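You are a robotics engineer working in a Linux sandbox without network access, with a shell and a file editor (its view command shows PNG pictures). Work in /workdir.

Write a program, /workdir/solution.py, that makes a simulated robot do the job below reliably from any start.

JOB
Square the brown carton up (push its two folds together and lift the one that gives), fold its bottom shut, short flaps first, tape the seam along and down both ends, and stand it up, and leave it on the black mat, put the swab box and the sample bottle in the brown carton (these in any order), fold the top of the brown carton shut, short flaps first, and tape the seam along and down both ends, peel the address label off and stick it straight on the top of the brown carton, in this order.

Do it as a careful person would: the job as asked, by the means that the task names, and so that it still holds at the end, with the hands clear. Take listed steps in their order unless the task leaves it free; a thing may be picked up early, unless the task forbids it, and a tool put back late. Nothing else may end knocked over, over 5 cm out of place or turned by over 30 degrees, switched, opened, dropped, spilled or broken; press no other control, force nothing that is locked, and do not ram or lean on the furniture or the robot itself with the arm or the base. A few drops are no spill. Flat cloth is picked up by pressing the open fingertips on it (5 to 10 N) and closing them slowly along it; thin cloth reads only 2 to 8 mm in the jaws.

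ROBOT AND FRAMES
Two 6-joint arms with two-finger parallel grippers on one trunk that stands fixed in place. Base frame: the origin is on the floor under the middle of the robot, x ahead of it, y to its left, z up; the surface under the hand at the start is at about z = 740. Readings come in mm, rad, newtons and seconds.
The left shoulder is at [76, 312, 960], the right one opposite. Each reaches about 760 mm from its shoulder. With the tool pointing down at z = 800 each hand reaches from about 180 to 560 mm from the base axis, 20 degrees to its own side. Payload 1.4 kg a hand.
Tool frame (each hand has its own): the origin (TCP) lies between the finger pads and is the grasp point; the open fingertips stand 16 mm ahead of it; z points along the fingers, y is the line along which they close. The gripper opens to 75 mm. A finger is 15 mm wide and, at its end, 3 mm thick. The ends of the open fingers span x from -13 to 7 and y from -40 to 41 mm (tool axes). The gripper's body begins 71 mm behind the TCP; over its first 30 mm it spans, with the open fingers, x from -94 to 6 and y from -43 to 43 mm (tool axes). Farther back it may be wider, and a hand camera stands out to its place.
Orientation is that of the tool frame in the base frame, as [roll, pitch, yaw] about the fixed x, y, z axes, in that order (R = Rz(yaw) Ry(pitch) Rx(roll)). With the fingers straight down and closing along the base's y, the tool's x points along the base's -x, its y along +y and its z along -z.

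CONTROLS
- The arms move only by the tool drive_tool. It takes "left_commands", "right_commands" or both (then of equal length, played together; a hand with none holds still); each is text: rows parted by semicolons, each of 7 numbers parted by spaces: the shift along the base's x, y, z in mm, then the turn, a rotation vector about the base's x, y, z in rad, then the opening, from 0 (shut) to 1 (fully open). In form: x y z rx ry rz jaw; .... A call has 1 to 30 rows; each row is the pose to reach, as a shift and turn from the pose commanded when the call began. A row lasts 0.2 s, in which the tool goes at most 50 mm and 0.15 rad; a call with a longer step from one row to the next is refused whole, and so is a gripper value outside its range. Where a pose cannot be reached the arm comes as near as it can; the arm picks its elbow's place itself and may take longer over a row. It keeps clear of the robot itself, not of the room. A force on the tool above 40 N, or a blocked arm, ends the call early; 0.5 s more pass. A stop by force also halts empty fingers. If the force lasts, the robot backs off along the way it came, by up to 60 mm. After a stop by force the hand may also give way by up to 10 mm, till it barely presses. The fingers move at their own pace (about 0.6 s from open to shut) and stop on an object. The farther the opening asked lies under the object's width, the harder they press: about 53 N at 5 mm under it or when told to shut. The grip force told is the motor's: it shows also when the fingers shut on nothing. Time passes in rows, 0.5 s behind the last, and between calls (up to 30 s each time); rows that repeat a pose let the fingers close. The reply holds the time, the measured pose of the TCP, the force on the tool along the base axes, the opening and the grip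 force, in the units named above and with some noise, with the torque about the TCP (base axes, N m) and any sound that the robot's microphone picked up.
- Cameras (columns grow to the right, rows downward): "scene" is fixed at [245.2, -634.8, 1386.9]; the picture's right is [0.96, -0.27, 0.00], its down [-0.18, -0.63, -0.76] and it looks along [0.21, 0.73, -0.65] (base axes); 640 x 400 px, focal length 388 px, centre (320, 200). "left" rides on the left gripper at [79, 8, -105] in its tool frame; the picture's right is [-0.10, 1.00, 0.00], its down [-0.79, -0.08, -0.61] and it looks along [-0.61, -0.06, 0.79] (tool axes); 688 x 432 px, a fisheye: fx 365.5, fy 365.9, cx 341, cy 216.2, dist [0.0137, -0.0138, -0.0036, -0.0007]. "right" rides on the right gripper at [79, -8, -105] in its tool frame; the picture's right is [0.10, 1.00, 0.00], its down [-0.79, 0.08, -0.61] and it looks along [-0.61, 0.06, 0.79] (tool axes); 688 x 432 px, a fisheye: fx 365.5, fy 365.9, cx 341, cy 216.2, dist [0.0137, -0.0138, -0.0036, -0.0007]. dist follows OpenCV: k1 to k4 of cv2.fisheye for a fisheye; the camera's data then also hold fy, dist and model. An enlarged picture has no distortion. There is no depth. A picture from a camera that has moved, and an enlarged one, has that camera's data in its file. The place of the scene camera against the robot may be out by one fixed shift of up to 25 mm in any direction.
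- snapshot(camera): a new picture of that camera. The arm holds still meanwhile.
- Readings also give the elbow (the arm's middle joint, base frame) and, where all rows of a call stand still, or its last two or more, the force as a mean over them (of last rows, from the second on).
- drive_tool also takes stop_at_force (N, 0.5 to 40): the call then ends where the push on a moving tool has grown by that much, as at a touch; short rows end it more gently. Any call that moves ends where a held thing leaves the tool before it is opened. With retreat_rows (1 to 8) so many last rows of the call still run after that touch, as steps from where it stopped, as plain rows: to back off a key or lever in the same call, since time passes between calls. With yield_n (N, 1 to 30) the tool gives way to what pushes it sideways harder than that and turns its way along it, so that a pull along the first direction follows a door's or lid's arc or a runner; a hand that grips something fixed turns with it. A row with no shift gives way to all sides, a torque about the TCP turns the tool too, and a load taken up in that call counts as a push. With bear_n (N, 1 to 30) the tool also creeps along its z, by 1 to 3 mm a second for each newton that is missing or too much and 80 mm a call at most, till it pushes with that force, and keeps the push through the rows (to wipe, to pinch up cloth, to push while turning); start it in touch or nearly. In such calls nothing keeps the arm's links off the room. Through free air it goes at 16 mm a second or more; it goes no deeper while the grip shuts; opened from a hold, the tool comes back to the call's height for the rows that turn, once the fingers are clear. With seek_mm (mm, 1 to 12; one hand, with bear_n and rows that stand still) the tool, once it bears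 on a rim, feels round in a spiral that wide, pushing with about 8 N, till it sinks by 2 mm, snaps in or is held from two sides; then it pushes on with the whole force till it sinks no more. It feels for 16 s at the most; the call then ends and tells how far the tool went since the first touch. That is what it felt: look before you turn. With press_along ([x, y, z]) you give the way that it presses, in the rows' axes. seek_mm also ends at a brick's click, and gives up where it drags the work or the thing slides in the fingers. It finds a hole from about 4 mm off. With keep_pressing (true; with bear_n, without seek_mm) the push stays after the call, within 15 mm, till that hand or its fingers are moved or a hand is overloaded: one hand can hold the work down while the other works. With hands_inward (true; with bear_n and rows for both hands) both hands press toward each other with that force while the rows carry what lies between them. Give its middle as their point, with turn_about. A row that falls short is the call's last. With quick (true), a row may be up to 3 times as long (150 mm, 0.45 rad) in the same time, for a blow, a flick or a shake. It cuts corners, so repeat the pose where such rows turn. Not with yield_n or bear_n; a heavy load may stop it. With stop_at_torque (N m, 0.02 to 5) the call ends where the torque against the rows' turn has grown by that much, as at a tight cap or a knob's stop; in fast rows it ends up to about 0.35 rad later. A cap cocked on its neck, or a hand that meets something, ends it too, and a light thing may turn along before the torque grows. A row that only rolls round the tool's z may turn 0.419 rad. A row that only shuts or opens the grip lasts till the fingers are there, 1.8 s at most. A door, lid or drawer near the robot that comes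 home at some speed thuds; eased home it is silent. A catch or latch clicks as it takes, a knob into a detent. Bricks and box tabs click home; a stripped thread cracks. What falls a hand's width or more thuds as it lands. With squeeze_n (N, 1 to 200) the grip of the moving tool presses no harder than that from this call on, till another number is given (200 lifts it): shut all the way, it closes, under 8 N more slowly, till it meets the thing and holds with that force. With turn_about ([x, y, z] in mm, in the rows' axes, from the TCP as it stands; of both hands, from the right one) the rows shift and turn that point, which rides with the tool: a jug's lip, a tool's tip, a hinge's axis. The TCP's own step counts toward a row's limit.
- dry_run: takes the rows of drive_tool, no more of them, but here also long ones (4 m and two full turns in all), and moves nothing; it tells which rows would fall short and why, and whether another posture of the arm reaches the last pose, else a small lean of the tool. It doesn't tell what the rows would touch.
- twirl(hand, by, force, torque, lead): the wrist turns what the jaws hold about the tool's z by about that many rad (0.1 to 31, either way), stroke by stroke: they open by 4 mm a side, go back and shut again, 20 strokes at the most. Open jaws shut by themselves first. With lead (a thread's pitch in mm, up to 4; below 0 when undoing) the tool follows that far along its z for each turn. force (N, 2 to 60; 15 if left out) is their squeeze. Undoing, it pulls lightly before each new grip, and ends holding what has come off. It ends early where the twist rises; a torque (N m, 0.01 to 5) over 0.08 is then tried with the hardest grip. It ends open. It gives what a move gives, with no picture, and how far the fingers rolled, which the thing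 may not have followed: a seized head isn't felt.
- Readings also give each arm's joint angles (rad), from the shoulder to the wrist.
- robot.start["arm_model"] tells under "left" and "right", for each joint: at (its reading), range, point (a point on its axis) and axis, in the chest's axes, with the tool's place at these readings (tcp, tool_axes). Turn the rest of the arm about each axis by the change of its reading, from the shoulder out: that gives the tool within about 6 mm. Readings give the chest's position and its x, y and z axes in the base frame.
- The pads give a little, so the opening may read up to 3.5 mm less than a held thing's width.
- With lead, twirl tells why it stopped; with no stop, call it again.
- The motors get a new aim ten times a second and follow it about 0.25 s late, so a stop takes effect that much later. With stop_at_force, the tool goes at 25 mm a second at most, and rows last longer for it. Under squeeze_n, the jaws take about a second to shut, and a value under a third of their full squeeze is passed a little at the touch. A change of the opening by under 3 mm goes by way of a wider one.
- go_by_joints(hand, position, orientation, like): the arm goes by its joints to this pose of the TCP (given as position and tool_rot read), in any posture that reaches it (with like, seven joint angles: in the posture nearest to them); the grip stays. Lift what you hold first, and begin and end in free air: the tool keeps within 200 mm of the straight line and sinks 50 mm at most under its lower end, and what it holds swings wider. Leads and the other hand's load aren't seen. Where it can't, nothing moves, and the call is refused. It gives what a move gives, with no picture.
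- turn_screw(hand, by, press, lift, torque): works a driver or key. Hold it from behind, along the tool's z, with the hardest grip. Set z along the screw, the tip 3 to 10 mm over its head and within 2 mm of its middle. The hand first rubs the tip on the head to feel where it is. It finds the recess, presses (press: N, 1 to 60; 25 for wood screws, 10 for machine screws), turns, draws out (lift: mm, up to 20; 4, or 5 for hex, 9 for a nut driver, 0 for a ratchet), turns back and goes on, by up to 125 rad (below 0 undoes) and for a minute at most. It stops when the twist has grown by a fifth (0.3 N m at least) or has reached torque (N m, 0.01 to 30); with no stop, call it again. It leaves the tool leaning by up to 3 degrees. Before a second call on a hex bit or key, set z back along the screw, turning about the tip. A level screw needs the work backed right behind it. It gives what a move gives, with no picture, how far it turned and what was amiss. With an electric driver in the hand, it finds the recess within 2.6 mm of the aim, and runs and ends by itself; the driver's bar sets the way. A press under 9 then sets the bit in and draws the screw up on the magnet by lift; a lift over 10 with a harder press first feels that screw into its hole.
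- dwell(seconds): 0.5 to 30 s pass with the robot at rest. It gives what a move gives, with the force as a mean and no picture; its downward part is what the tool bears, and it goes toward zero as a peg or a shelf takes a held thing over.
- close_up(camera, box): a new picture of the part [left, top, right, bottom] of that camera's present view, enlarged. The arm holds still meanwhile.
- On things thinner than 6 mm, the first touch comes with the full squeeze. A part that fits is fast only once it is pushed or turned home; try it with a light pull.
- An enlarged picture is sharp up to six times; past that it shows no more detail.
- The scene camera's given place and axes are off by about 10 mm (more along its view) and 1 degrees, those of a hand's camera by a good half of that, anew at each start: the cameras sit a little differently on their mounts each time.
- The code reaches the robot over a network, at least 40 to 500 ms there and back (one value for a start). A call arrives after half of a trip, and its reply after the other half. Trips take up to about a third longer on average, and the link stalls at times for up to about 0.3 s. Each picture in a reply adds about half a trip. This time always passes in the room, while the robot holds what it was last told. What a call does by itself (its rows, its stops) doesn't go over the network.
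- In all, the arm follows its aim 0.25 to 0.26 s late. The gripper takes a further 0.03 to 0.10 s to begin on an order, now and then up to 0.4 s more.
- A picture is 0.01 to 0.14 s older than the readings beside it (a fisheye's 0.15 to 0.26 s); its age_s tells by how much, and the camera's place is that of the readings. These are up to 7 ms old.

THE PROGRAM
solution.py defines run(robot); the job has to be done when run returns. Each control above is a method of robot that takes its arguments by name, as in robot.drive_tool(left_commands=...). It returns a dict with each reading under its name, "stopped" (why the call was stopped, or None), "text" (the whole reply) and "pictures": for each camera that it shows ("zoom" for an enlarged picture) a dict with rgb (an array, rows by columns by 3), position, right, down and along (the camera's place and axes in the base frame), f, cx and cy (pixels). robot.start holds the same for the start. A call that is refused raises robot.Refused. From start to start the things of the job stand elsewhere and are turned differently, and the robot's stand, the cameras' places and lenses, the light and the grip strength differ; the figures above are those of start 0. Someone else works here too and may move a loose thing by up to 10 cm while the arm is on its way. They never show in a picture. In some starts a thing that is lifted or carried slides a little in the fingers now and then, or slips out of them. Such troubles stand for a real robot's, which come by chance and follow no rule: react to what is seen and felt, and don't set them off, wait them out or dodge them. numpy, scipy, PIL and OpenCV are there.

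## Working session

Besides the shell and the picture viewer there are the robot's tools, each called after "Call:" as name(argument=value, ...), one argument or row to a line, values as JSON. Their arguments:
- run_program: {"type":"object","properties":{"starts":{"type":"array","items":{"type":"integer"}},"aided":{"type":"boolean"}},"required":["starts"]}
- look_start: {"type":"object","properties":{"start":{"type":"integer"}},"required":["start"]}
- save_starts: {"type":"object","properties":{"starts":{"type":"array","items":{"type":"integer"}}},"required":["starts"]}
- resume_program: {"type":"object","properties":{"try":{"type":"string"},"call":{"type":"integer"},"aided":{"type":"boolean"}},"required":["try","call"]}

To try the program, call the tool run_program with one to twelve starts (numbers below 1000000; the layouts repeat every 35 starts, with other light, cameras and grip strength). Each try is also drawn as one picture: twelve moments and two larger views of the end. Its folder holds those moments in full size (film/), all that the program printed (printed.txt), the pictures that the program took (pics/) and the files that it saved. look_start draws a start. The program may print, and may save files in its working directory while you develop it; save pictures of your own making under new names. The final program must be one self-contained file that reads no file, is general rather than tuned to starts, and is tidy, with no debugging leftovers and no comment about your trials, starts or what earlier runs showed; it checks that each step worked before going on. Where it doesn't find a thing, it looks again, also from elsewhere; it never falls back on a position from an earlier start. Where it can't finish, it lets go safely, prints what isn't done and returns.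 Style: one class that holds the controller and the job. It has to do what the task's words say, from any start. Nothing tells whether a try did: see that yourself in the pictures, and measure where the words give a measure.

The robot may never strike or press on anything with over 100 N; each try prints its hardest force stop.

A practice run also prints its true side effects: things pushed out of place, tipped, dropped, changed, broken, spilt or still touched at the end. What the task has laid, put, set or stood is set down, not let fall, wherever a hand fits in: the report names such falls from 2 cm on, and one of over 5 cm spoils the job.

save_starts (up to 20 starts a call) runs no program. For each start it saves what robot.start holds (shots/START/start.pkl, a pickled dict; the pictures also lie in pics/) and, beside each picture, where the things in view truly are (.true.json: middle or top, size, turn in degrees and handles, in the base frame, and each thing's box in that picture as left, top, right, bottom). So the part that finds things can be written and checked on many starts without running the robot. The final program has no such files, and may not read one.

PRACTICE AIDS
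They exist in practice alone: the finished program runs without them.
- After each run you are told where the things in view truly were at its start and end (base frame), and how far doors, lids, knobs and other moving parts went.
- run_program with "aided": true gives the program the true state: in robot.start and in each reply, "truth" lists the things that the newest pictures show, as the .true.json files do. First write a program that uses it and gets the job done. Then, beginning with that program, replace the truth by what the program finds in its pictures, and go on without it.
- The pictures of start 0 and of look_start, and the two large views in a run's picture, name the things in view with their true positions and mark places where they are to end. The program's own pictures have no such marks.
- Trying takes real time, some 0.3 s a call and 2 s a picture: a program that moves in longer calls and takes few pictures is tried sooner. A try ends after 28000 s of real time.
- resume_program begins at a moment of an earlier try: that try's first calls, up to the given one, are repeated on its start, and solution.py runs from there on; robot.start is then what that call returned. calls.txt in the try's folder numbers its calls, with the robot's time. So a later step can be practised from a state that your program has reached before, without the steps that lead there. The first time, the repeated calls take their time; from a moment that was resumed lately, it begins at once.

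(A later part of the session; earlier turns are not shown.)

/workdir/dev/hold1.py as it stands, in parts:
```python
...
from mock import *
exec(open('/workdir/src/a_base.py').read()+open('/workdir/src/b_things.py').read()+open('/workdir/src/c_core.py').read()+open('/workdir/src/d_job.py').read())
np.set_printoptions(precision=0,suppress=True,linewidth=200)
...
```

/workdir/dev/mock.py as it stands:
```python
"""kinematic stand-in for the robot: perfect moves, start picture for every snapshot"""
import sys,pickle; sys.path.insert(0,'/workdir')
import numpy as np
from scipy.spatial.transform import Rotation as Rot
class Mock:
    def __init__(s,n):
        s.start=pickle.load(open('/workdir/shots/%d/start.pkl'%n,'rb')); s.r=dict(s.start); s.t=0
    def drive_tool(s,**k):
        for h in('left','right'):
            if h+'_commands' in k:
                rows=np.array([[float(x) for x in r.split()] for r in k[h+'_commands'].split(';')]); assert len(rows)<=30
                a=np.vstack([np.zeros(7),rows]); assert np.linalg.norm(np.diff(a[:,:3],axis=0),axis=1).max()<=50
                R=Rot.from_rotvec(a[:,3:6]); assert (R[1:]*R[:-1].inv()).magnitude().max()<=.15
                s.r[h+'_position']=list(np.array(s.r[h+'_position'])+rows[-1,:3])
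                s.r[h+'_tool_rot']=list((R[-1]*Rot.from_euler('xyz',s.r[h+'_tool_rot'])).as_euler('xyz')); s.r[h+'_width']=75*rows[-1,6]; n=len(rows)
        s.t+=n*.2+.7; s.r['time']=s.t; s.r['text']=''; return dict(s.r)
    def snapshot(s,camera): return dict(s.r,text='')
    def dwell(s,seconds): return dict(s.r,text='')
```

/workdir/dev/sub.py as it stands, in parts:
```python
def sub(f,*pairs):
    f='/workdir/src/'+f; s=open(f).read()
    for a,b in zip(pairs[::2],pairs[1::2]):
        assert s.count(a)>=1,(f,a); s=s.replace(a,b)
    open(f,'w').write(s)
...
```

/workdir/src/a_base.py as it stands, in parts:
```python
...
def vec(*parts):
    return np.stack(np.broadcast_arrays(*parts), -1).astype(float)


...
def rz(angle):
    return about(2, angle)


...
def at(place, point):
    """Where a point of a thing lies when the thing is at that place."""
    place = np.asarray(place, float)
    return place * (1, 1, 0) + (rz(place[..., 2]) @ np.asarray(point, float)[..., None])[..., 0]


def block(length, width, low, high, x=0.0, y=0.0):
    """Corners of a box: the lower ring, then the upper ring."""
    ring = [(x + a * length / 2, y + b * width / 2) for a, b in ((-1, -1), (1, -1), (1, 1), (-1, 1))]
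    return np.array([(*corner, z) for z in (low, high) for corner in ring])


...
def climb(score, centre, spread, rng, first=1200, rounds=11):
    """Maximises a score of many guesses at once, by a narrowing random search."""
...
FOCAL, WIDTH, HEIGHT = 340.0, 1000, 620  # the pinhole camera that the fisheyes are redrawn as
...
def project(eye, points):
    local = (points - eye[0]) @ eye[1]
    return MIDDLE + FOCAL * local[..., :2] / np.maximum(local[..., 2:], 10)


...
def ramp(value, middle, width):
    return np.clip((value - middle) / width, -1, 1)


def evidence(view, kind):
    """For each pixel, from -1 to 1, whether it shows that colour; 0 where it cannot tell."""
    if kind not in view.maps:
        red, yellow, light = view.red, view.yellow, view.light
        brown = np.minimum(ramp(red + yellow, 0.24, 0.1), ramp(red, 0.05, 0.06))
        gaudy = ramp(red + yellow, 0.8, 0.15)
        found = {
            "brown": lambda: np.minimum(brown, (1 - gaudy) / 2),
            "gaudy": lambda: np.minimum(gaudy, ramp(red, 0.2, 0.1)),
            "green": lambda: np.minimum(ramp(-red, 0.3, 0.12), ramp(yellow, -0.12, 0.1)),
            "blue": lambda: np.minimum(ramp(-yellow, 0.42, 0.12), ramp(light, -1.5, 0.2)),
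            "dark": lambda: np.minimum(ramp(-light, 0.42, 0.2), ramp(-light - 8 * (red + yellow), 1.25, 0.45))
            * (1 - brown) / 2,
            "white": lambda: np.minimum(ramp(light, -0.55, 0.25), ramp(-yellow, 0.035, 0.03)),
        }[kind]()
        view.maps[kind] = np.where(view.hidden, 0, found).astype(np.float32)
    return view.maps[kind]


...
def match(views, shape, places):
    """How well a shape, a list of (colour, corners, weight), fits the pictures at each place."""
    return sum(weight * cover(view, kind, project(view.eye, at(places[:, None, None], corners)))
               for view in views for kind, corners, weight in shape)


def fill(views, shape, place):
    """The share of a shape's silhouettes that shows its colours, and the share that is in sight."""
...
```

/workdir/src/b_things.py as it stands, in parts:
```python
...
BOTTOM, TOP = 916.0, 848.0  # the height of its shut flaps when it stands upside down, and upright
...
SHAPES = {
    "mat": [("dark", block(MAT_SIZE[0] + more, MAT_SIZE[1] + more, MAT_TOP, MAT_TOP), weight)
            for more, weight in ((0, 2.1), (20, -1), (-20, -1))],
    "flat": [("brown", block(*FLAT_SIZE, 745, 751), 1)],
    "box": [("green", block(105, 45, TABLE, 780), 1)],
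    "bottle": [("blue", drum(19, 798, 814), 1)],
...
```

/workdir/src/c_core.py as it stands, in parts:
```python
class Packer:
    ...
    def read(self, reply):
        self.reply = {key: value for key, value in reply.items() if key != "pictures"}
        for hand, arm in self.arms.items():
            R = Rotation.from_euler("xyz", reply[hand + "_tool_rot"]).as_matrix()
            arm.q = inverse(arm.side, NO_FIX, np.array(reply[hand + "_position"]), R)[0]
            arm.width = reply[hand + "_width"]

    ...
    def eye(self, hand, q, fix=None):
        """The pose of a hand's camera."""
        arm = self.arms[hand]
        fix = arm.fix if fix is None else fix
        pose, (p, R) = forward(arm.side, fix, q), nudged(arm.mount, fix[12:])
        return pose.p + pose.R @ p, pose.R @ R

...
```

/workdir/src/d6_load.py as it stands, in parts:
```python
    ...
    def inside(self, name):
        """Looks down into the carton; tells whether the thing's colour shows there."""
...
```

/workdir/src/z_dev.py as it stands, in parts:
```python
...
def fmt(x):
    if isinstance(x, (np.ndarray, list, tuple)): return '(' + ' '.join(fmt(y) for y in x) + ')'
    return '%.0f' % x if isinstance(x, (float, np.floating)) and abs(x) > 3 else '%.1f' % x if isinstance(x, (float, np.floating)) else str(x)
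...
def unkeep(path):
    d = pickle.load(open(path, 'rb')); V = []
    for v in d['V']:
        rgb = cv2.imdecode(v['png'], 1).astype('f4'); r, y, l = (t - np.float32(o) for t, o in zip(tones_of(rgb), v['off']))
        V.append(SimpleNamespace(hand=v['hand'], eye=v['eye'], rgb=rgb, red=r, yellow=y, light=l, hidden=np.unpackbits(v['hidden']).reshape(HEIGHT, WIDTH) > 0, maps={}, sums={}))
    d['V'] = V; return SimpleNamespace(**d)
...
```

```bash
cd /workdir && cp -r src /tmp/src_ctx11_start && R=082 G='locate gun|TROUBLE|grip gun|put gun' N=40 W=150 ./logs; cat dev/ld.py; ls runs/082_start0 | head -100 | tr '\n' ' '
```

```text
== 082_start0
427 locate gun (519 -290 62) (-17 -42 -2.3) 0.9 1.0 C=[512 -40 794] y-89 BT=52 FT=53 LT~88 RT=91
429 locate gun (518 -290 62) (-0.3 0.7 0.7) 0.8 1.0 C=[512 -40 794] y-89 BT=52 FT=53 LT~88 RT=91
432 locate gun (527 -286 58) (9 4 -5) 0.7 1.0 C=[512 -40 794] y-89 BT=52 FT=53 LT~88 RT=91
432 locate gun (538 -248 63) (20 42 0.5) 0.9 1.0 C=[512 -40 794] y-89 BT=52 FT=53 LT~88 RT=91
434 locate gun (519 -290 62) (-19 -43 -0.7) 0.9 1.0 C=[512 -40 794] y-89 BT=52 FT=53 LT~88 RT=91
TROUBLE pick<tape<close RuntimeError('the gun cannot be gripped')
445 locate gun (518 -290 62) (-1.0 0.7 0.3) 0.8 1.0 C=[512 -39 794] y-89 BT=52 FT=53 LT~88 RT=91
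447 locate gun (527 -285 58) (9 5 -4) 0.7 1.0 C=[512 -39 794] y-89 BT=52 FT=53 LT~88 RT=91
447 locate gun (537 -249 63) (19 41 0.5) 0.9 1.0 C=[512 -39 794] y-89 BT=52 FT=53 LT~88 RT=91
449 locate gun (519 -291 62) (-18 -43 -0.6) 0.9 1.0 C=[512 -39 794] y-89 BT=52 FT=53 LT~88 RT=91
451 locate gun (519 -290 62) (-0.5 1.5 -0.0) 0.8 1.0 C=[512 -39 794] y-89 BT=52 FT=53 LT~88 RT=91
453 locate gun (527 -284 58) (9 5 -4) 0.7 1.0 C=[512 -39 794] y-89 BT=52 FT=53 LT~88 RT=91
455 grip gun 22 l(221 337 981) F(1 0 0) r(515 -336 749) F(-1 0 2) C=[512 -39 794] y-89 BT=52 FT=53 LT~88 RT=91
500 put gun (523 -284 61) l(238 395 1017) F(0 0 0) r(505 -333 817) F(3 0 -1) C=[512 -39 794] y-89 BT=90 FT=90 LT~90 RT=91
TROUBLE tape<close RuntimeError('the tape does not cover the seam and both ends')
517 locate gun (519 -290 62) (-4 -6 0.9) 0.8 1.0 C=[512 -39 794] y-89 BT=90 FT=90 LT~90 RT=91
519 locate gun (528 -284 58) (9 6 -4) 0.7 1.0 C=[512 -39 794] y-89 BT=90 FT=90 LT~90 RT=91
519 locate gun (528 -284 58) (9 6 -4) 0.7 1.0 C=[512 -39 794] y-89 BT=90 FT=90 LT~90 RT=91
522 grip gun 22 l(222 341 980) F(1 0 0) r(513 -335 749) F(0 0 2) C=[512 -39 794] y-89 BT=90 FT=90 LT~90 RT=91
TROUBLE move<_dmove<roll<tape_down<tape<close RuntimeError('the right hand cannot reach [437.  80. 803.]')
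TROUBLE drive<travel<park<put_away RuntimeError('a move was cut short: out of reach')
565 put gun (528 -284 58) l(260 337 1012) F(0 0 0) r(506 -333 818) F(5 -1 0) C=[513 -56 794] y-91 BT=90 FT=90 LT~90 RT=91
580 locate gun (524 -292 59) (-4 -8 1.3) 0.9 1.0 C=[513 -56 794] y-91 BT=90 FT=90 LT~90 RT=91
582 locate gun (534 -287 54) (10 5 -5) 0.7 1.0 C=[513 -56 794] y-91 BT=90 FT=90 LT~90 RT=91
582 locate gun (546 -250 60) (22 42 0.8) 0.9 1.0 C=[513 -56 794] y-91 BT=90 FT=90 LT~90 RT=91
584 locate gun (525 -291 59) (-21 -42 -1.0) 0.9 1.0 C=[513 -56 794] y-91 BT=90 FT=90 LT~90 RT=91
586 locate gun (524 -291 59) (-1.2 0.9 0.1) 0.8 1.0 C=[513 -56 794] y-91 BT=90 FT=90 LT~90 RT=91
589 locate gun (534 -285 55) (10 5 -4) 0.7 1.0 C=[513 -56 794] y-91 BT=90 FT=90 LT~90 RT=91
589 locate gun (555 -240 58) (31 50 -1.3) 0.9 0.8 C=[513 -56 794] y-91 BT=90 FT=90 LT~90 RT=91
591 locate gun (529 -284 58) (-26 -44 0.8) 0.8 1.0 C=[513 -56 794] y-91 BT=90 FT=90 LT~90 RT=91
593 locate gun (524 -290 59) (-5 -6 0.8) 0.9 1.0 C=[513 -56 794] y-91 BT=90 FT=90 LT~90 RT=91
595 locate gun (534 -287 55) (10 3 -5) 0.7 1.0 C=[513 -56 794] y-91 BT=90 FT=90 LT~90 RT=91
595 locate gun (546 -249 60) (22 41 0.8) 0.9 1.0 C=[513 -56 794] y-91 BT=90 FT=90 LT~90 RT=91
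597 locate gun (526 -291 59) (-20 -42 -1.0) 0.9 1.0 C=[513 -56 794] y-91 BT=90 FT=90 LT~90 RT=91
TROUBLE pick<tape<close RuntimeError('the gun cannot be gripped')
604 locate gun (524 -287 59) (-2.2 5 -0.2) 0.8 0.8 C=[513 -56 794] y-91 BT=90 FT=90 LT~90 RT=91
606 locate gun (522 -288 60) (-1.4 -1.2 0.8) 0.8 0.8 C=[513 -56 794] y-91 BT=90 FT=90 LT~90 RT=91
608 grip gun 22 l(221 341 982) F(0 0 0) r(498 -362 750) F(4 -1 2) C=[513 -56 794] y-91 BT=90 FT=90 LT~90 RT=91
615 put gun (529 -358 5) l(221 341 982) F(-1 0 0) r(449 -381 819) F(4 -1 0) C=[513 -56 794] y-91 BT=90 FT=90 LT~90 RT=91
616 locate gun (529 -354 7) (-0.4 3 1.4) 0.9 0.8 C=[513 -56 794] y-91 BT=90 FT=90 LT~90 RT=91
== 082_start1
TROUBLE peer<look<survey RuntimeError('the left camera finds no free view')
TROUBLE travel<park<put_away RuntimeError('the left hand finds no free way')
TROUBLE travel<park<put_away RuntimeError('the left hand finds no free way')
TROUBLE travel<park<put_away RuntimeError('the left hand finds no free way')
TROUBLE survey RuntimeError("the mat's edges are not clear in the pictures")
TROUBLE survey RuntimeError("the mat's edges are not clear in the pictures")
TROUBLE survey RuntimeError("the mat's edges are not clear in the pictures")
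== 082_start5
78 locate gun (485 -338 14) (1.8 1.2 0.6) 0.9 0.9 C=[396 -56 744] y-96 t0 
80 locate gun (486 -336 14) (0.7 2.2 0.5) 0.9 0.9 C=[396 -56 744] y-96 t0 
83 grip gun 21 l(225 324 980) F(0 0 0) r(417 -371 749) F(0 -2 2) C=[396 -56 744] y-96 t0 
90 put gun (476 -298 58) l(225 324 980) F(0 0 0) r(445 -370 818) F(0 0 -1) C=[396 -56 744] y-96 t0 
150 locate gun (475 -304 58) (-0.9 -6 0.1) 0.9 1.0 C=[392 -66 863] y-86 BB=52 FB=52 
152 locate gun (482 -302 55) (7 2.6 -3) 0.8 1.0 C=[392 -66 863] y-86 BB=52 FB=52 
154 grip gun 22 l(225 325 981) F(1 0 0) r(464 -352 750) F(-3 1 1) C=[392 -66 863] y-86 BB~52 FB=52 
196 put gun (476 -298 58) l(245 383 1015) F(0 0 1) r(459 -349 819) F(1 0 -1) C=[392 -66 863] y-86 LB~91 RB=91
TROUBLE tape<close RuntimeError('the tape does not cover the seam and both ends')
214 locate gun (476 -301 59) (0.1 -3 1.2) 0.9 1.0 C=[392 -66 863] y-86 LB=91 RB~91
216 locate gun (484 -298 55) (8 3 -4) 0.8 1.0 C=[392 -66 863] y-86 LB~91 RB~91
218 grip gun 22 l(226 327 982) F(1 0 0) r(467 -348 749) F(-2 0 2) C=[392 -66 863] y-86 LB~91 RB~91
261 put gun (476 -298 58) l(243 383 1016) F(0 0 0) r(458 -349 818) F(4 -1 -1) C=[394 -68 863] y-85 LB=91 RB~91
TROUBLE drive<move<_dmove<reach<pick<pick_item<stow RuntimeError('a move was cut short: stopped in row 3 (left hand): the force on the tool passed its
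TROUBLE drive<move<_dmove<reach<pick<pick_item<stow RuntimeError('a move was cut short: stopped in row 5 (left hand): the force on the tool passed its
TROUBLE drive<move<_dmove<reach<pick<pick_item<stow RuntimeError('a move was cut short: stopped in row 5 (left hand): the force on the tool passed its
TROUBLE drive<move<_dmove<reach<pick<pick_item<stow RuntimeError('a move was cut short: stopped in row 4 (left hand): the force on the tool passed its
378 locate gun (474 -296 59) (-1.6 2.4 1.8) 0.9 0.8 C=[526 -29 794] y-84 LB~91 
380 locate gun (473 -297 60) (-1.1 -0.8 0.3) 0.8 0.8 C=[526 -29 794] y-84 LB~91 
383 grip gun 22 l(225 328 980) F(0 -1 -2) r(451 -371 749) F(2 0 0) C=[526 -29 794] y-84 LB~91 
390 put gun (486 -336 14) l(225 328 980) F(0 0 0) r(414 -371 818) F(2 0 -1) C=[526 -29 794] y-84 LB~91 
391 locate gun (487 -332 16) (1.4 4 1.8) 0.9 0.9 C=[526 -29 794] y-84 LB~91 
== 082_start8
54 locate gun (471 -282 13) (2.8 7 2.7) 0.9 1.0 C=[423  52 744] y-99 t0 LW=91
56 locate gun (469 -280 14) (-2.1 2.3 0.8) 0.9 1.0 C=[423  52 744] y-99 t0 LW=91
58 grip gun 22 l(214 329 977) F(1 0 1) r(399 -315 750) F(-2 0 -1) C=[423  52 744] y-99 t0 LW=91
65 put gun (561 -310 86) l(214 329 977) F(1 0 1) r(559 -384 817) F(6 -1 -1) C=[423  52 744] y-99 t0 
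127 locate gun (561 -313 88) (0.4 -4 2.4) 0.9 1.0 C=[391 -78 863] y-85 BB=52 FB~52 LB~91 
129 locate gun (561 -311 87) (-0.3 2.8 -1.0) 0.9 1.0 C=[391 -78 863] y-85 BB~52 FB~52 LB~91 
131 grip gun 22 l(214 328 978) F(0 0 1) r(575 -360 749) F(-2 0 1) C=[391 -78 863] y-85 BB~52 FB~52 LB~91 
173 put gun (561 -310 86) l(232 384 1013) F(0 1 0) r(562 -361 817) F(5 -2 -1) C=[393 -80 863] y-85 LB~92 RB=91
TROUBLE stow RuntimeError('the bottle is not in the carton')
TROUBLE locate<pick<pick_item<stow RuntimeError('the bottle is not in sight')
TROUBLE locate<pick<pick_item<stow RuntimeError('the bottle is not in sight')
TROUBLE locate<pick<pick_item<stow RuntimeError('the bottle is not in sight')
308 locate gun (559 -311 89) (-1.9 -1.1 2.9) 0.5 0.9 C=[524 -22 794] y-86 
308 locate gun (559 -311 89) (-2.0 -1.0 3.0) 0.5 0.9 C=[524 -22 794] y-86 
310 locate gun (564 -302 85) (3 8 -0.3) 0.8 0.5 C=[524 -22 794] y-86 
312 locate gun (559 -311 89) (-5 -9 3) 0.6 0.8 C=[524 -22 794] y-86 
312 locate gun (559 -311 89) (-5 -9 3) 0.6 0.8 C=[524 -22 794] y-86 
314 locate gun (559 -310 87) (-5 -8 1.8) 0.9 0.6 C=[524 -22 794] y-86 
316 locate gun (560 -307 89) (0.9 2.7 1.4) 0.5 0.9 C=[524 -22 794] y-86 
316 locate gun (560 -307 89) (0.9 2.4 1.3) 0.5 0.9 C=[524 -22 794] y-86 
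318 locate gun (567 -310 85) (7 -0.6 -2.5) 0.8 1.0 C=[523 -22 794] y-86 
320 locate gun (560 -307 88) (-7 3 4) 0.5 1.0 C=[523 -22 794] y-86 
320 locate gun (560 -307 88) (-7 4 4) 0.5 1.0 C=[523 -22 794] y-86 
323 locate gun (566 -320 87) (-0.7 -9 2.0) 0.8 1.0 C=[523 -22 794] y-86 
326 locate gun (560 -311 88) (-6 8 1.1) 0.5 1.0 C=[523 -22 794] y-86 
326 locate gun (560 -311 88) (-6 9 1.0) 0.5 1.0 C=[523 -22 794] y-86 
328 locate gun (562 -309 85) (-4 11 -1.4) 0.8 1.0 C=[523 -22 794] y-86 
330 locate gun (559 -311 88) (-3 -1.7 2.9) 0.6 0.9 C=[523 -22 794] y-86 
330 locate gun (559 -311 88) (-3 -1.6 2.9) 0.6 0.9 C=[523 -22 794] y-86 
333 locate gun (566 -319 86) (4 -10 0.1) 0.8 1.0 C=[523 -23 794] y-86 
TROUBLE pick<return_gun<give_up RuntimeError('the gun cannot be gripped')
import sys,glob; sys.path.insert(0,'/workdir/dev')
from mock import *
exec(''.join(open(f).read() for f in sorted(glob.glob('/workdir/src/[a-e]*_*.py')))+open('/workdir/src/z_dev.py').read())
Packer.call=_call
def views(run):
    V=pickle.load(open(glob.glob('/workdir/runs/%s*/views.pkl'%run)[0],'rb'))
    for v in V: v.rgb,v.red,v.yellow,v.light=(x.astype('f4') for x in (v.rgb,v.red,v.yellow,v.light))
    return V
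calls.txt film film.png k01_lying_tube.pkl k02_lying_tube.pkl k03_lying_tube.pkl k04_locate_gun.pkl k05_locate_gun.pkl k06_lying_tube.pkl k07_standing_tube.pkl k08_see.pkl k09_see.pkl k10_see.pkl k11_locate_gun.pkl k12_locate_gun.pkl k13_locate_gun.pkl k14_locate_gun.pkl k15_locate_gun.pkl k16_locate_gun.pkl k17_locate_gun.pkl k18_locate_gun.pkl k19_locate_gun.pkl k20_locate_gun.pkl k21_locate_gun.pkl k22_locate_gun.pkl k23_see.pkl k24_locate_gun.pkl k25_locate_gun.pkl k26_see.pkl k27_see.pkl k28_see.pkl k29_see.pkl k30_locate_box.pkl k31_locate_box.pkl k32_locate_box.pkl k33_locate_box.pkl k34_locate_box.pkl k35_locate_box.pkl k36_inside.pkl k37_locate_bottle.pkl k38_locate_bottle.pkl k39_locate_bottle.pkl k40_locate_bottle.pkl k41_inside.pkl k42_see.pkl k43_see.pkl k44_see.pkl k45_see.pkl k46_see.pkl k47_see.pkl k48_locate_gun.pkl k49_locate_gun.pkl k50_locate_gun.pkl k51_locate_gun.pkl k52_locate_gun.pkl k53_locate_gun.pkl k54_locate_gun.pkl k55_locate_gun.pkl k56_locate_gun.pkl k57_locate_gun.pkl k58_locate_gun.pkl k59_locate_gun.pkl k60_see.pkl k61_locate_gun.pkl k62_locate_gun.pkl k63_locate_gun.pkl k64_locate_gun.pkl k65_locate_gun.pkl k66_locate_gun.pkl k67_see.pkl k68_see.pkl k69_locate_gun.pkl k70_locate_gun.pkl k71_locate_gun.pkl k72_see.pkl k73_locate_gun.pkl k74_locate_gun.pkl k75_locate_gun.pkl k76_locate_gun.pkl k77_locate_gun.pkl k78_locate_gun.pkl k79_locate_gun.pkl k80_locate_gun.pkl k81_locate_gun.pkl k82_locate_gun.pkl k83_locate_gun.pkl k84_locate_gun.pkl k85_locate_gun.pkl k86_locate_gun.pkl k87_locate_gun.pkl log.txt pics printed.txt solution.py step0.pkl step1.pkl step10.pkl step11.pkl step2.pkl step3.pkl 
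```

```bash
cd /workdir && cat > dev/gunev.py <<'EOF'
exec(open('/workdir/dev/ld.py').read())
ims=[]
for f in sys.argv[1:]:
    f=glob.glob('/workdir/runs/'+f+'*.pkl')[0]
    d=unkeep(f); v=d.V[0]; t,c=d.T['red tape gun']; P=vec(c[0],c[1],t['yaw']+d.mat[2])
    print(f[-32:], d.place, P, t['n'] if 'n' in t else None, d.n)
    im=v.rgb[...,::-1].clip(0,255).astype('u1').copy()
    e=evidence(v,'gaudy'); em=cv2.cvtColor((127+127*e).astype('u1'),cv2.COLOR_GRAY2BGR)
    for k,cn,w in SHAPES['gun']:
        for pl,col in ((d.place,(0,255,0)),(P,(255,0,0))):
            cv2.polylines(em,[cv2.convexHull(project(v.eye,at(pl,cn)).clip(-3e3,3e3).round().astype('i4'))],True,col,1,cv2.LINE_AA)
    ims.append(np.hstack([im[0:560,200:800],em[0:560,200:800]]))
while len(ims)%2: ims.append(ims[0]*0)
cv2.imwrite('/workdir/view/a.png',cv2.resize(np.vstack([np.hstack(ims[i:i+2]) for i in range(0,len(ims),2)]),None,fx=.7,fy=.7,interpolation=cv2.INTER_AREA))
EOF
ls runs/082_start8 | grep 'k.*gun' | tr '\n' ' '; python3 dev/gunev.py 082_start0/k04 082_start0/k05 082_start0/k48 082_start0/k49 082_start8/k3[0-9]_locate_gun 082_start5/k10
```

```text
k03_locate_gun.pkl k04_locate_gun.pkl k10_locate_gun.pkl k11_locate_gun.pkl k49_locate_gun.pkl k50_locate_gun.pkl k51_locate_gun.pkl k52_locate_gun.pkl k53_locate_gun.pkl k54_locate_gun.pkl k55_locate_gun.pkl k56_locate_gun.pkl k57_locate_gun.pkl k58_locate_gun.pkl k59_locate_gun.pkl k60_locate_gun.pkl k61_locate_gun.pkl k62_locate_gun.pkl k63_locate_gun.pkl k64_locate_gun.pkl k65_locate_gun.pkl k66_locate_gun.pkl ns/082_start0/k04_locate_gun.pkl [ 527.4 -357.8    5.1] [ 523.4 -358.1    3.5] 63 63
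ns/082_start0/k05_locate_gun.pkl [ 529.5 -357.6    5.2] [ 523.4 -358.1    3.5] 66 66
ns/082_start0/k48_locate_gun.pkl [ 518.6 -290.8   61.9] [ 516.9 -289.6   61. ] 417 417
ns/082_start0/k49_locate_gun.pkl [ 527.8 -286.    57.7] [ 516.9 -289.6   61. ] 419 419Traceback (most recent call last):
  File "/workdir/dev/gunev.py", line 4, in <module>
    f=glob.glob('/workdir/runs/'+f+'*.pkl')[0]
      ~~~~~~~~~~~~~~~~~~~~~~~~~~~~~~~~~~~~~^^^
IndexError: list index out of range
```

```bash
cd /workdir && python3 dev/gunev.py 082_start0/k04 082_start0/k05 082_start0/k48 082_start0/k49 082_start8/k49 082_start8/k11
```

```text
ns/082_start0/k04_locate_gun.pkl [ 527.4 -357.8    5.1] [ 523.4 -358.1    3.5] 63 63
ns/082_start0/k05_locate_gun.pkl [ 529.5 -357.6    5.2] [ 523.4 -358.1    3.5] 66 66
ns/082_start0/k48_locate_gun.pkl [ 518.6 -290.8   61.9] [ 516.9 -289.6   61. ] 417 417
ns/082_start0/k49_locate_gun.pkl [ 527.8 -286.    57.7] [ 516.9 -289.6   61. ] 419 419
ns/082_start8/k49_locate_gun.pkl [ 558.9 -310.7   88.6] [ 561.1 -310.7   85.7] 308 308
ns/082_start8/k11_locate_gun.pkl [ 561.  -310.6   87.1] [ 561.7 -310.3   85.7] 129 129
```

View /workdir/view/a.png

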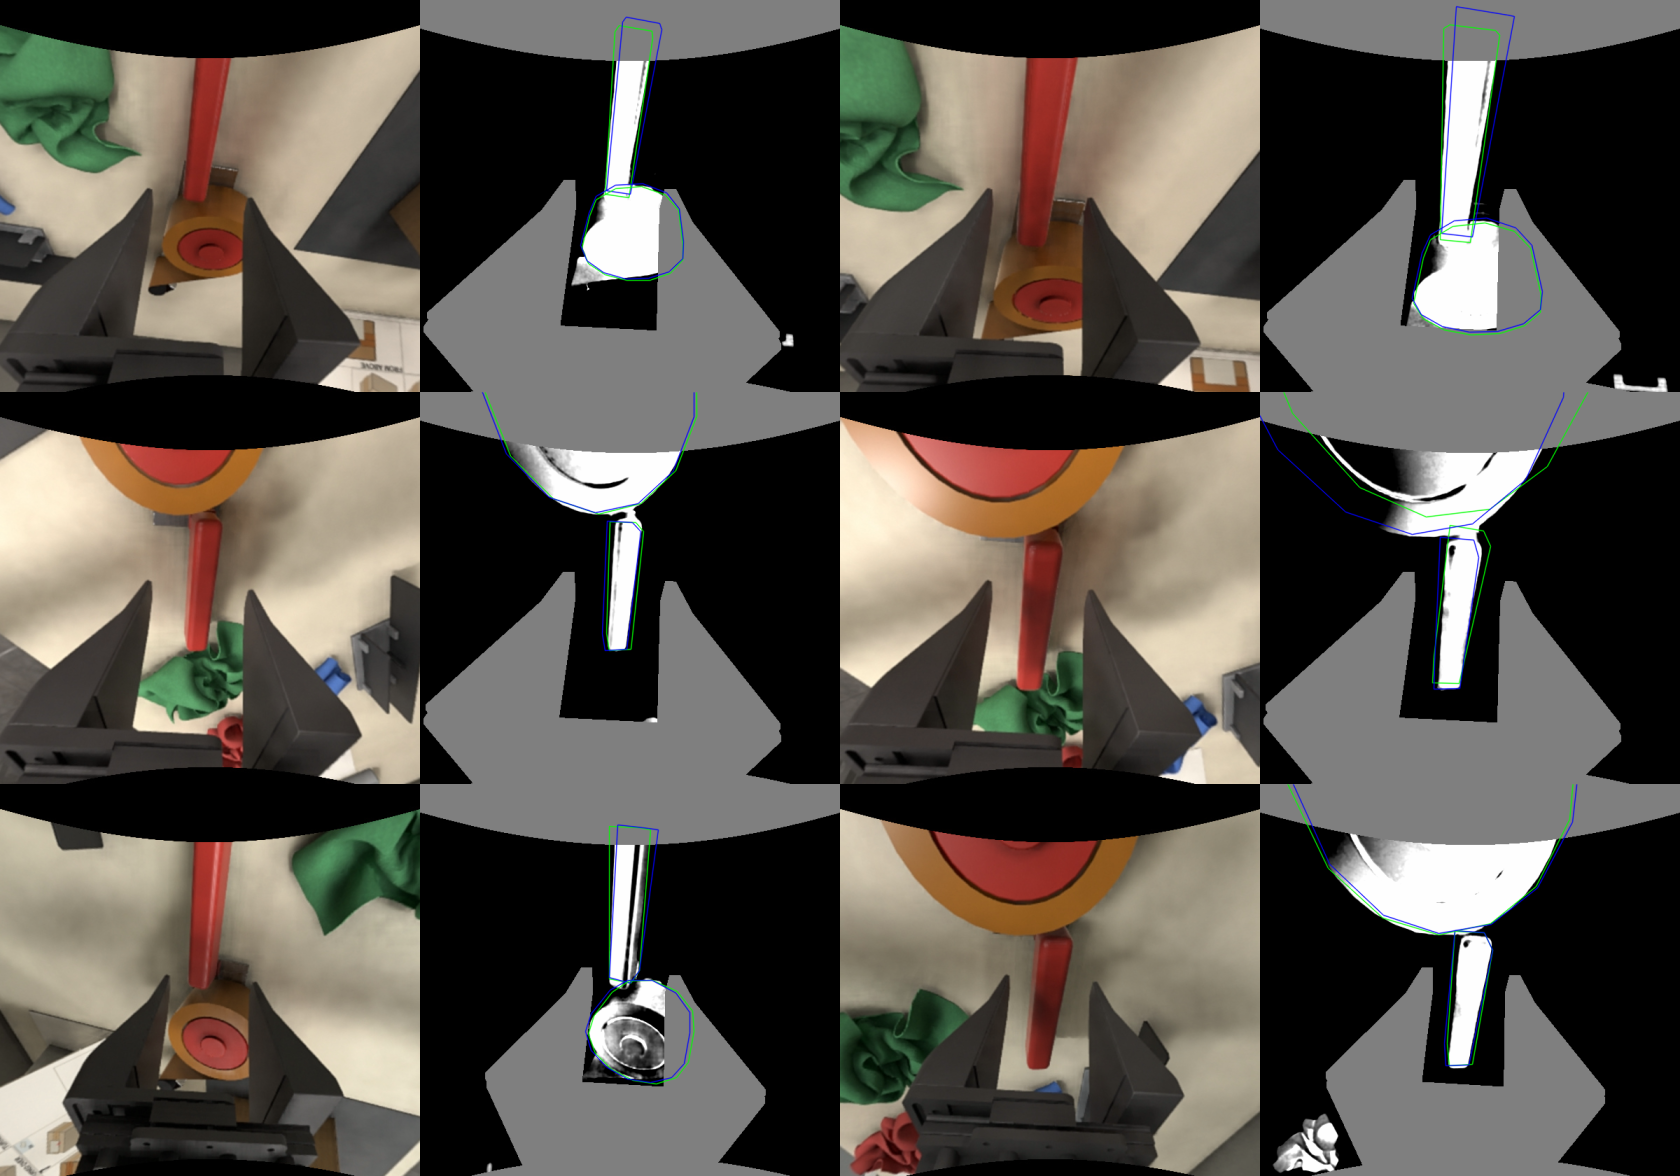

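```bash
cd /workdir && cat dev/sub.py && python3 - <<'EOF'
exec(open('/workdir/dev/sub.py').read())
sub('src/a_base.py','''"gaudy": lambda: np.minimum(gaudy, ramp(red, 0.2, 0.1)),''','''"gaudy": lambda: np.maximum(np.minimum(gaudy, ramp(red, 0.2, 0.1)), np.minimum(brown, 0)),''')
EOF
cat > dev/gunfit.py <<'EOF'
exec(open('/workdir/dev/ld.py').read())
rng=np.random.default_rng(0); last=None
for f in sorted(glob.glob('/workdir/runs/0[78]*/k*locate_gun.pkl')):
    d=unkeep(f)
    if 'red tape gun' not in d.T or d.n==last: continue
    last=d.n; v=d.V[0]; t,c=d.T['red tape gun']; P=vec(c[0],c[1],t['yaw']+d.mat[2])
    if t.get('n')!=d.n: continue
    o=[]
    for far in (25,130):
        pl=climb(lambda p: match([v],SHAPES['gun'],p),P+(5,-5,3),(far,far,90*far/130),rng,2000)[0]
        o+=[fmt((pl-P)@rz(P[2])),fmt([fill([v],SHAPES['gun'],pl)[0],fill([v],SHAPES['gun'][:1],pl)[1]])]
    print(f[14:29],'h%d'%v.eye[0][2],'old',fmt((d.place-P)@rz(P[2])),*o)
EOF
time python3 dev/gunfit.py | awk 'NR%2==0' | head -50
```

```text
def sub(f,*pairs):
    f='/workdir/src/'+f; s=open(f).read()
    for a,b in zip(pairs[::2],pairs[1::2]):
        assert s.count(a)>=1,(f,a); s=s.replace(a,b)
    open(f,'w').write(s)
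def between(f,a,b,new):
    f='/workdir/src/'+f; s=open(f).read(); i=s.index(a); j=s.index(b,i+1) if b else len(s)
    open(f,'w').write(s[:i]+new+s[j:])
075_start3/k27_ h967 old (3 0.3 1.4) (3 0.4 1.5) (0.8 1.0) (3 0.3 1.5) (0.8 1.0)
075_start3/k30_ h965 old (3 2.1 1.6) (3.0 2.1 1.6) (0.9 0.8) (2.6 2.3 1.7) (0.9 0.8)
075_start3/k32_ h936 old (4 2.0 1.6) (4 1.8 1.6) (0.9 0.9) (4 1.9 1.6) (0.9 0.9)
080_start3/k35_ h913 old (0.7 2.7 2.2) (0.6 2.5 2.1) (1.0 0.8) (1.6 2.4 2.0) (1.0 0.8)
082_start0/k04_ h952 old (4 0.1 1.6) (4 0.2 1.6) (0.9 0.8) (4 0.1 1.6) (0.9 0.8)
082_start0/k11_ h965 old (-0.0 -2.6 1.7) (-0.0 -2.6 1.7) (0.8 1.0) (-0.2 -2.6 1.8) (0.8 1.0)
082_start0/k14_ h961 old (1.2 -3 1.5) (1.1 -3 1.5) (0.8 1.0) (1.2 -3 1.5) (0.8 1.0)
082_start0/k16_ h909 old (11 -7 -2.8) (11 -7 -2.8) (0.7 1.0) (49 0.7 1.4) (0.8 1.0)
082_start0/k19_ h964 old (1.8 -1.2 2.1) (1.8 -1.0 2.1) (0.8 1.0) (1.8 -1.1 2.1) (0.8 1.0)
082_start0/k22_ h962 old (7 -1.5 2.2) (0.9 -2.5 1.9) (0.9 1.0) (0.9 -2.5 1.9) (0.9 1.0)
082_start0/k25_ h908 old (9 -7 -2.7) (9 -7 -2.6) (0.7 1.0) (9 -7 -2.7) (0.7 1.0)
082_start0/k49_ h908 old (8 -8 -3) (8 -8 -3) (0.7 1.0) (49 2.4 2.3) (0.9 1.0)
082_start0/k52_ h960 old (0.6 -1.7 1.0) (0.5 -1.7 1.0) (0.8 1.0) (0.5 -1.7 1.0) (0.8 1.0)
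082_start0/k55_ h962 old (0.2 -1.9 0.5) (-0.3 -2.4 1.1) (0.9 1.0) (-0.4 -2.5 1.1) (0.9 1.0)
082_start0/k57_ h908 old (9 -7 -3) (9 -7 -3) (0.7 1.0) (47 2.1 1.9) (0.9 1.0)
082_start0/k61_ h962 old (0.5 -1.1 1.3) (0.5 -0.9 1.3) (0.8 1.0) (0.5 -1.0 1.3) (0.8 1.0)
082_start0/k64_ h961 old (-0.5 -2.7 1.1) (-0.4 -2.6 1.1) (0.9 1.0) (-0.4 -2.6 1.0) (0.9 1.0)
082_start0/k66_ h906 old (9 -7 -3.0) (9 -7 -3) (0.7 1.0) (45 2.4 2.0) (0.9 1.0)
082_start0/k70_ h906 old (9 -6 -2.4) (9 -6 -2.5) (0.7 1.0) (9 -6 -2.5) (0.7 1.0)
082_start0/k74_ h910 old (8 -7 -2.7) (8 -7 -2.6) (0.7 1.0) (46 3 2.6) (0.9 1.0)
082_start0/k77_ h966 old (-0.0 -0.7 1.8) (-0.0 -0.5 1.9) (0.8 1.0) (-0.1 -0.6 1.9) (0.8 1.0)
082_start0/k80_ h966 old (8 -1.2 1.3) (-0.7 -2.5 1.8) (0.8 1.0) (-0.7 -2.6 1.8) (0.8 1.0)
082_start0/k82_ h910 old (8 -7 -2.6) (8 -7 -2.6) (0.7 1.0) (47 2.6 2.4) (0.9 1.0)
082_start0/k85_ h948 old (3 1.6 1.7) (3 1.7 1.9) (0.8 0.8) (3 1.7 1.9) (0.8 0.8)
082_start0/k87_ h924 old (5 -1.4 1.6) (5 -1.4 1.6) (0.9 0.8) (5 -1.5 1.5) (0.9 0.8)
082_start5/k06_ h912 old (4 3 2.0) (1.2 3 1.9) (0.9 0.8) (4 3 2.0) (0.9 0.9)
082_start5/k13_ h915 old (4 -5 -1.8) (4 -5 -1.8) (0.8 1.0) (4 -5 -1.8) (0.8 1.0)
082_start5/k17_ h914 old (6 -6 -2.0) (6 -6 -2.0) (0.8 1.0) (6 -6 -2.1) (0.8 1.0)
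082_start5/k39_ h910 old (2.6 2.3 1.5) (2.4 2.3 1.5) (0.8 0.8) (2.8 2.4 1.5) (0.8 0.8)
082_start8/k03_ h975 old (3 1.0 1.7) (3.0 1.0 1.7) (0.9 1.0) (2.5 0.9 1.6) (0.9 1.0)
082_start8/k10_ h962 old (-3 0.2 2.4) (-3 0.2 2.3) (0.9 1.0) (-3 0.2 2.3) (0.9 1.0)
082_start8/k49_ h970 old (-0.2 2.1 3.0) (-0.1 2.1 3.0) (0.5 0.9) (-0.2 2.2 3) (0.5 0.9)
082_start8/k52_ h970 old (-0.1 1.7 3.0) (-0.2 1.8 3.0) (0.6 0.8) (-0.1 1.7 2.9) (0.6 0.8)
082_start8/k55_ h971 old (4 1.1 3) (4 1.0 2.9) (0.5 0.9) (4 1.1 3.0) (0.5 0.9)
082_start8/k58_ h971 old (4 1.0 2.8) (4 1.0 2.8) (0.6 1.0) (4 1.0 2.8) (0.6 1.0)
082_start8/k61_ h970 old (0.2 0.2 2.3) (0.2 0.2 2.2) (0.5 1.0) (0.3 0.1 2.1) (0.5 1.0)
082_start8/k64_ h972 old (0.8 1.1 2.8) (0.9 1.1 2.8) (0.6 0.9) (0.8 1.1 2.7) (0.6 0.9)Traceback (most recent call last):
  File "<stdin>", line 2, in <module>
  File "<string>", line 2, in sub
FileNotFoundError: [Errno 2] No such file or directory: '/workdir/src/src/a_base.py'

real	0m10.882s
user	0m10.490s
sys	0m0.576s
```

```bash
cd /workdir && python3 - <<'EOF'
exec(open('/workdir/dev/sub.py').read())
sub('a_base.py','''"gaudy": lambda: np.minimum(gaudy, ramp(red, 0.2, 0.1)),''','''"gaudy": lambda: np.maximum(np.minimum(gaudy, ramp(red, 0.2, 0.1)), np.minimum(brown, 0)),''')
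EOF
time python3 dev/gunfit.py | awk 'NR%2==0' | head -50 | cut -c5-
```

```text
start3/k27_ h967 old (3 0.3 1.4) (2.6 0.6 1.5) (1.0 0.6) (2.6 0.6 1.5) (1.0 0.6)
start3/k30_ h965 old (3 2.1 1.6) (2.4 0.9 1.1) (1.0 0.7) (2.2 1.0 1.1) (1.0 0.7)
start3/k32_ h936 old (4 2.0 1.6) (3 0.2 0.7) (1.0 0.7) (3 0.3 0.7) (1.0 0.7)
start3/k35_ h913 old (0.7 2.7 2.2) (-16 1.5 1.8) (1.0 0.6) (-16 1.5 1.9) (1.0 0.5)
start0/k04_ h952 old (4 0.1 1.6) (2.7 -1.8 0.4) (1.0 0.7) (2.6 -1.8 0.4) (1.0 0.7)
start0/k11_ h965 old (-0.0 -2.6 1.7) (-1.0 -2.4 0.7) (1.0 0.8) (-1.0 -2.3 0.8) (1.0 0.8)
start0/k14_ h961 old (1.2 -3 1.5) (-0.3 -2.1 0.9) (1.0 0.8) (-0.4 -2.1 0.9) (1.0 0.8)
start0/k16_ h909 old (11 -7 -2.8) (5 -5 -0.6) (0.9 0.8) (4 -5 -0.6) (0.9 0.8)
start0/k19_ h964 old (1.8 -1.2 2.1) (0.8 -0.9 1.0) (1.0 0.8) (0.9 -0.8 1.0) (1.0 0.8)
start0/k22_ h962 old (7 -1.5 2.2) (-0.3 -1.8 1.0) (1.0 0.8) (-0.3 -1.8 0.9) (1.0 0.8)
start0/k25_ h908 old (9 -7 -2.7) (1.8 -4 -0.1) (0.9 0.8) (1.8 -4 -0.2) (0.9 0.8)
start0/k49_ h908 old (8 -8 -3) (4 -6 -1.9) (0.9 0.8) (4 -6 -1.9) (0.9 0.8)
start0/k52_ h960 old (0.6 -1.7 1.0) (-0.5 -1.3 0.4) (1.0 0.8) (-0.5 -1.3 0.4) (1.0 0.8)
start0/k55_ h962 old (0.2 -1.9 0.5) (-1.6 -1.5 0.4) (1.0 0.8) (-1.8 -1.5 0.5) (1.0 0.8)
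start0/k57_ h908 old (9 -7 -3) (2.2 -5 -1.7) (0.9 0.9) (2.1 -5 -1.7) (0.9 0.9)
start0/k61_ h962 old (0.5 -1.1 1.3) (-0.3 -0.8 0.5) (1.0 0.8) (-0.2 -0.8 0.5) (1.0 0.8)
start0/k64_ h961 old (-0.5 -2.7 1.1) (-2.0 -1.6 0.4) (1.0 0.8) (-2.0 -1.6 0.4) (1.0 0.8)
start0/k66_ h906 old (9 -7 -3.0) (2.5 -4 -1.2) (0.9 0.9) (2.4 -4 -1.2) (0.9 0.9)
start0/k70_ h906 old (9 -6 -2.4) (3 -4 -0.8) (0.9 0.8) (3 -4 -0.9) (0.9 0.8)
start0/k74_ h910 old (8 -7 -2.7) (0.4 -4 -0.6) (0.9 0.9) (0.4 -4 -0.6) (0.9 0.9)
start0/k77_ h966 old (-0.0 -0.7 1.8) (-1.1 -0.6 1.1) (1.0 0.8) (-1.0 -0.6 1.1) (1.0 0.8)
start0/k80_ h966 old (8 -1.2 1.3) (-1.8 -1.3 1.1) (1.0 0.8) (-1.9 -1.3 1.2) (1.0 0.8)
start0/k82_ h910 old (8 -7 -2.6) (-0.0 -4 -0.5) (0.9 0.9) (-0.1 -4 -0.5) (0.9 0.9)
start0/k85_ h948 old (3 1.6 1.7) (2.5 -0.1 1.3) (1.0 0.6) (2.6 -0.2 1.3) (1.0 0.6)
start0/k87_ h924 old (5 -1.4 1.6) (4 -3 0.6) (1.0 0.7) (4 -3 0.5) (1.0 0.7)
start5/k06_ h912 old (4 3 2.0) (-2.4 1.1 1.1) (1.0 0.7) (-2.0 1.2 1.0) (1.0 0.7)
start5/k13_ h915 old (4 -5 -1.8) (-1.2 -1.5 0.2) (1.0 0.9) (-1.2 -1.5 0.2) (1.0 0.9)
start5/k17_ h914 old (6 -6 -2.0) (-0.8 -2.3 0.1) (0.9 0.9) (-0.8 -2.2 0.2) (0.9 0.9)
start5/k39_ h910 old (2.6 2.3 1.5) (-0.9 -2.3 -0.7) (1.0 0.6) (-0.9 -2.0 -0.6) (1.0 0.6)
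start8/k03_ h975 old (3 1.0 1.7) (2.1 -2.5 -0.1) (1.0 0.8) (2.0 -2.4 -0.0) (1.0 0.8)
start8/k10_ h962 old (-3 0.2 2.4) (-4 0.7 1.2) (1.0 0.7) (-4 0.7 1.3) (1.0 0.8)
start8/k49_ h970 old (-0.2 2.1 3.0) (-0.6 0.1 1.5) (1.0 0.6) (-0.4 0.0 1.5) (1.0 0.6)
start8/k52_ h970 old (-0.1 1.7 3.0) (-0.2 0.2 1.5) (1.0 0.5) (-0.2 0.2 1.5) (1.0 0.5)
start8/k55_ h971 old (4 1.1 3) (2.7 -1.4 1.2) (1.0 0.6) (2.6 -1.4 1.1) (1.0 0.6)
start8/k58_ h971 old (4 1.0 2.8) (3 -0.8 1.4) (1.0 0.6) (2.8 -0.8 1.4) (1.0 0.6)
start8/k61_ h970 old (0.2 0.2 2.3) (0.6 -1.4 1.4) (1.0 0.7) (0.7 -1.7 1.4) (1.0 0.7)
start8/k64_ h972 old (0.8 1.1 2.8) (2.0 -0.6 1.4) (1.0 0.6) (1.7 -0.7 1.3) (1.0 0.6)
real	0m11.516s
user	0m10.967s
sys	0m0.748s
```

```bash
cd /workdir && ls runs/0[5-8]*/k*inside.pkl | tr '\n' ' ' && cat > dev/insev.py <<'EOF'
exec(open('/workdir/dev/ld.py').read())
ims=[]
for f in sorted(glob.glob('/workdir/runs/0[5-9]*/k*inside.pkl'))[-12:]:
    d=unkeep(f); v=d.V[0]; place=d.place
    opening = project(v.eye, at(place, block(140, 200, BOTTOM, BOTTOM)[:4])).astype(np.int32)
    within = cv2.fillConvexPoly(np.zeros((HEIGHT, WIDTH), np.uint8), opening, 1) > 0
    m=within&~v.hidden
    b=m&(v.yellow<-0.3)
    print(f[14:], 'blue px',b.sum(),'light',np.percentile(v.light[b],(10,50,90)) if b.any() else '', 'yel',np.percentile(v.yellow[b],(10,50,90)) if b.any() else '', [int((m&(v.yellow<-t)).sum()) for t in (.2,.3,.42,.55)])
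    c=opening.mean(0).astype(int).clip((150,150),(850,470))
    im=v.rgb[...,::-1].clip(0,255).astype('u1').copy()
    em=cv2.cvtColor((127-200*v.yellow).clip(0,255).astype('u1'),cv2.COLOR_GRAY2BGR); cv2.polylines(em,[opening],True,(0,255,0))
    s=np.s_[c[1]-150:c[1]+150,c[0]-150:c[0]+150]
    ims.append(np.hstack([im[s],em[s]]))
while len(ims)%3: ims.append(ims[0]*0)
cv2.imwrite('/workdir/view/a.png',cv2.resize(np.vstack([np.hstack(ims[i:i+3]) for i in range(0,len(ims),3)]),None,fx=.8,fy=.8,interpolation=cv2.INTER_AREA))
EOF
python3 dev/insev.py
```

```text
runs/082_start0/k36_inside.pkl runs/082_start0/k41_inside.pkl runs/082_start8/k18_inside.pkl runs/082_start8/k21_inside.pkl runs/082_start8/k22_inside.pkl runs/082_start8/k31_inside.pkl runs/082_start8/k40_inside.pkl 082_start0/k36_inside.pkl blue px 0 light  yel  [0, 0, 0, 0]
082_start0/k41_inside.pkl blue px 1945 light [-1.8 -1.7 -1.4] yel [-0.6 -0.6 -0.5] [2035, 1945, 1821, 1472]
082_start8/k18_inside.pkl blue px 0 light  yel  [0, 0, 0, 0]
082_start8/k21_inside.pkl blue px 2011 light [-2.  -2.  -1.6] yel [-0.6 -0.6 -0.5] [2093, 2011, 1888, 1246]
082_start8/k22_inside.pkl blue px 1108 light [-2.  -1.9 -1.5] yel [-0.6 -0.6 -0.5] [1160, 1108, 1027, 606]
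082_start8/k31_inside.pkl blue px 1007 light [-2.  -2.  -1.9] yel [-0.6 -0.5 -0.4] [1065, 1007, 929, 478]
082_start8/k40_inside.pkl blue px 1490 light [-2.  -1.9 -1.6] yel [-0.6 -0.6 -0.5] [1572, 1490, 1388, 825]
```

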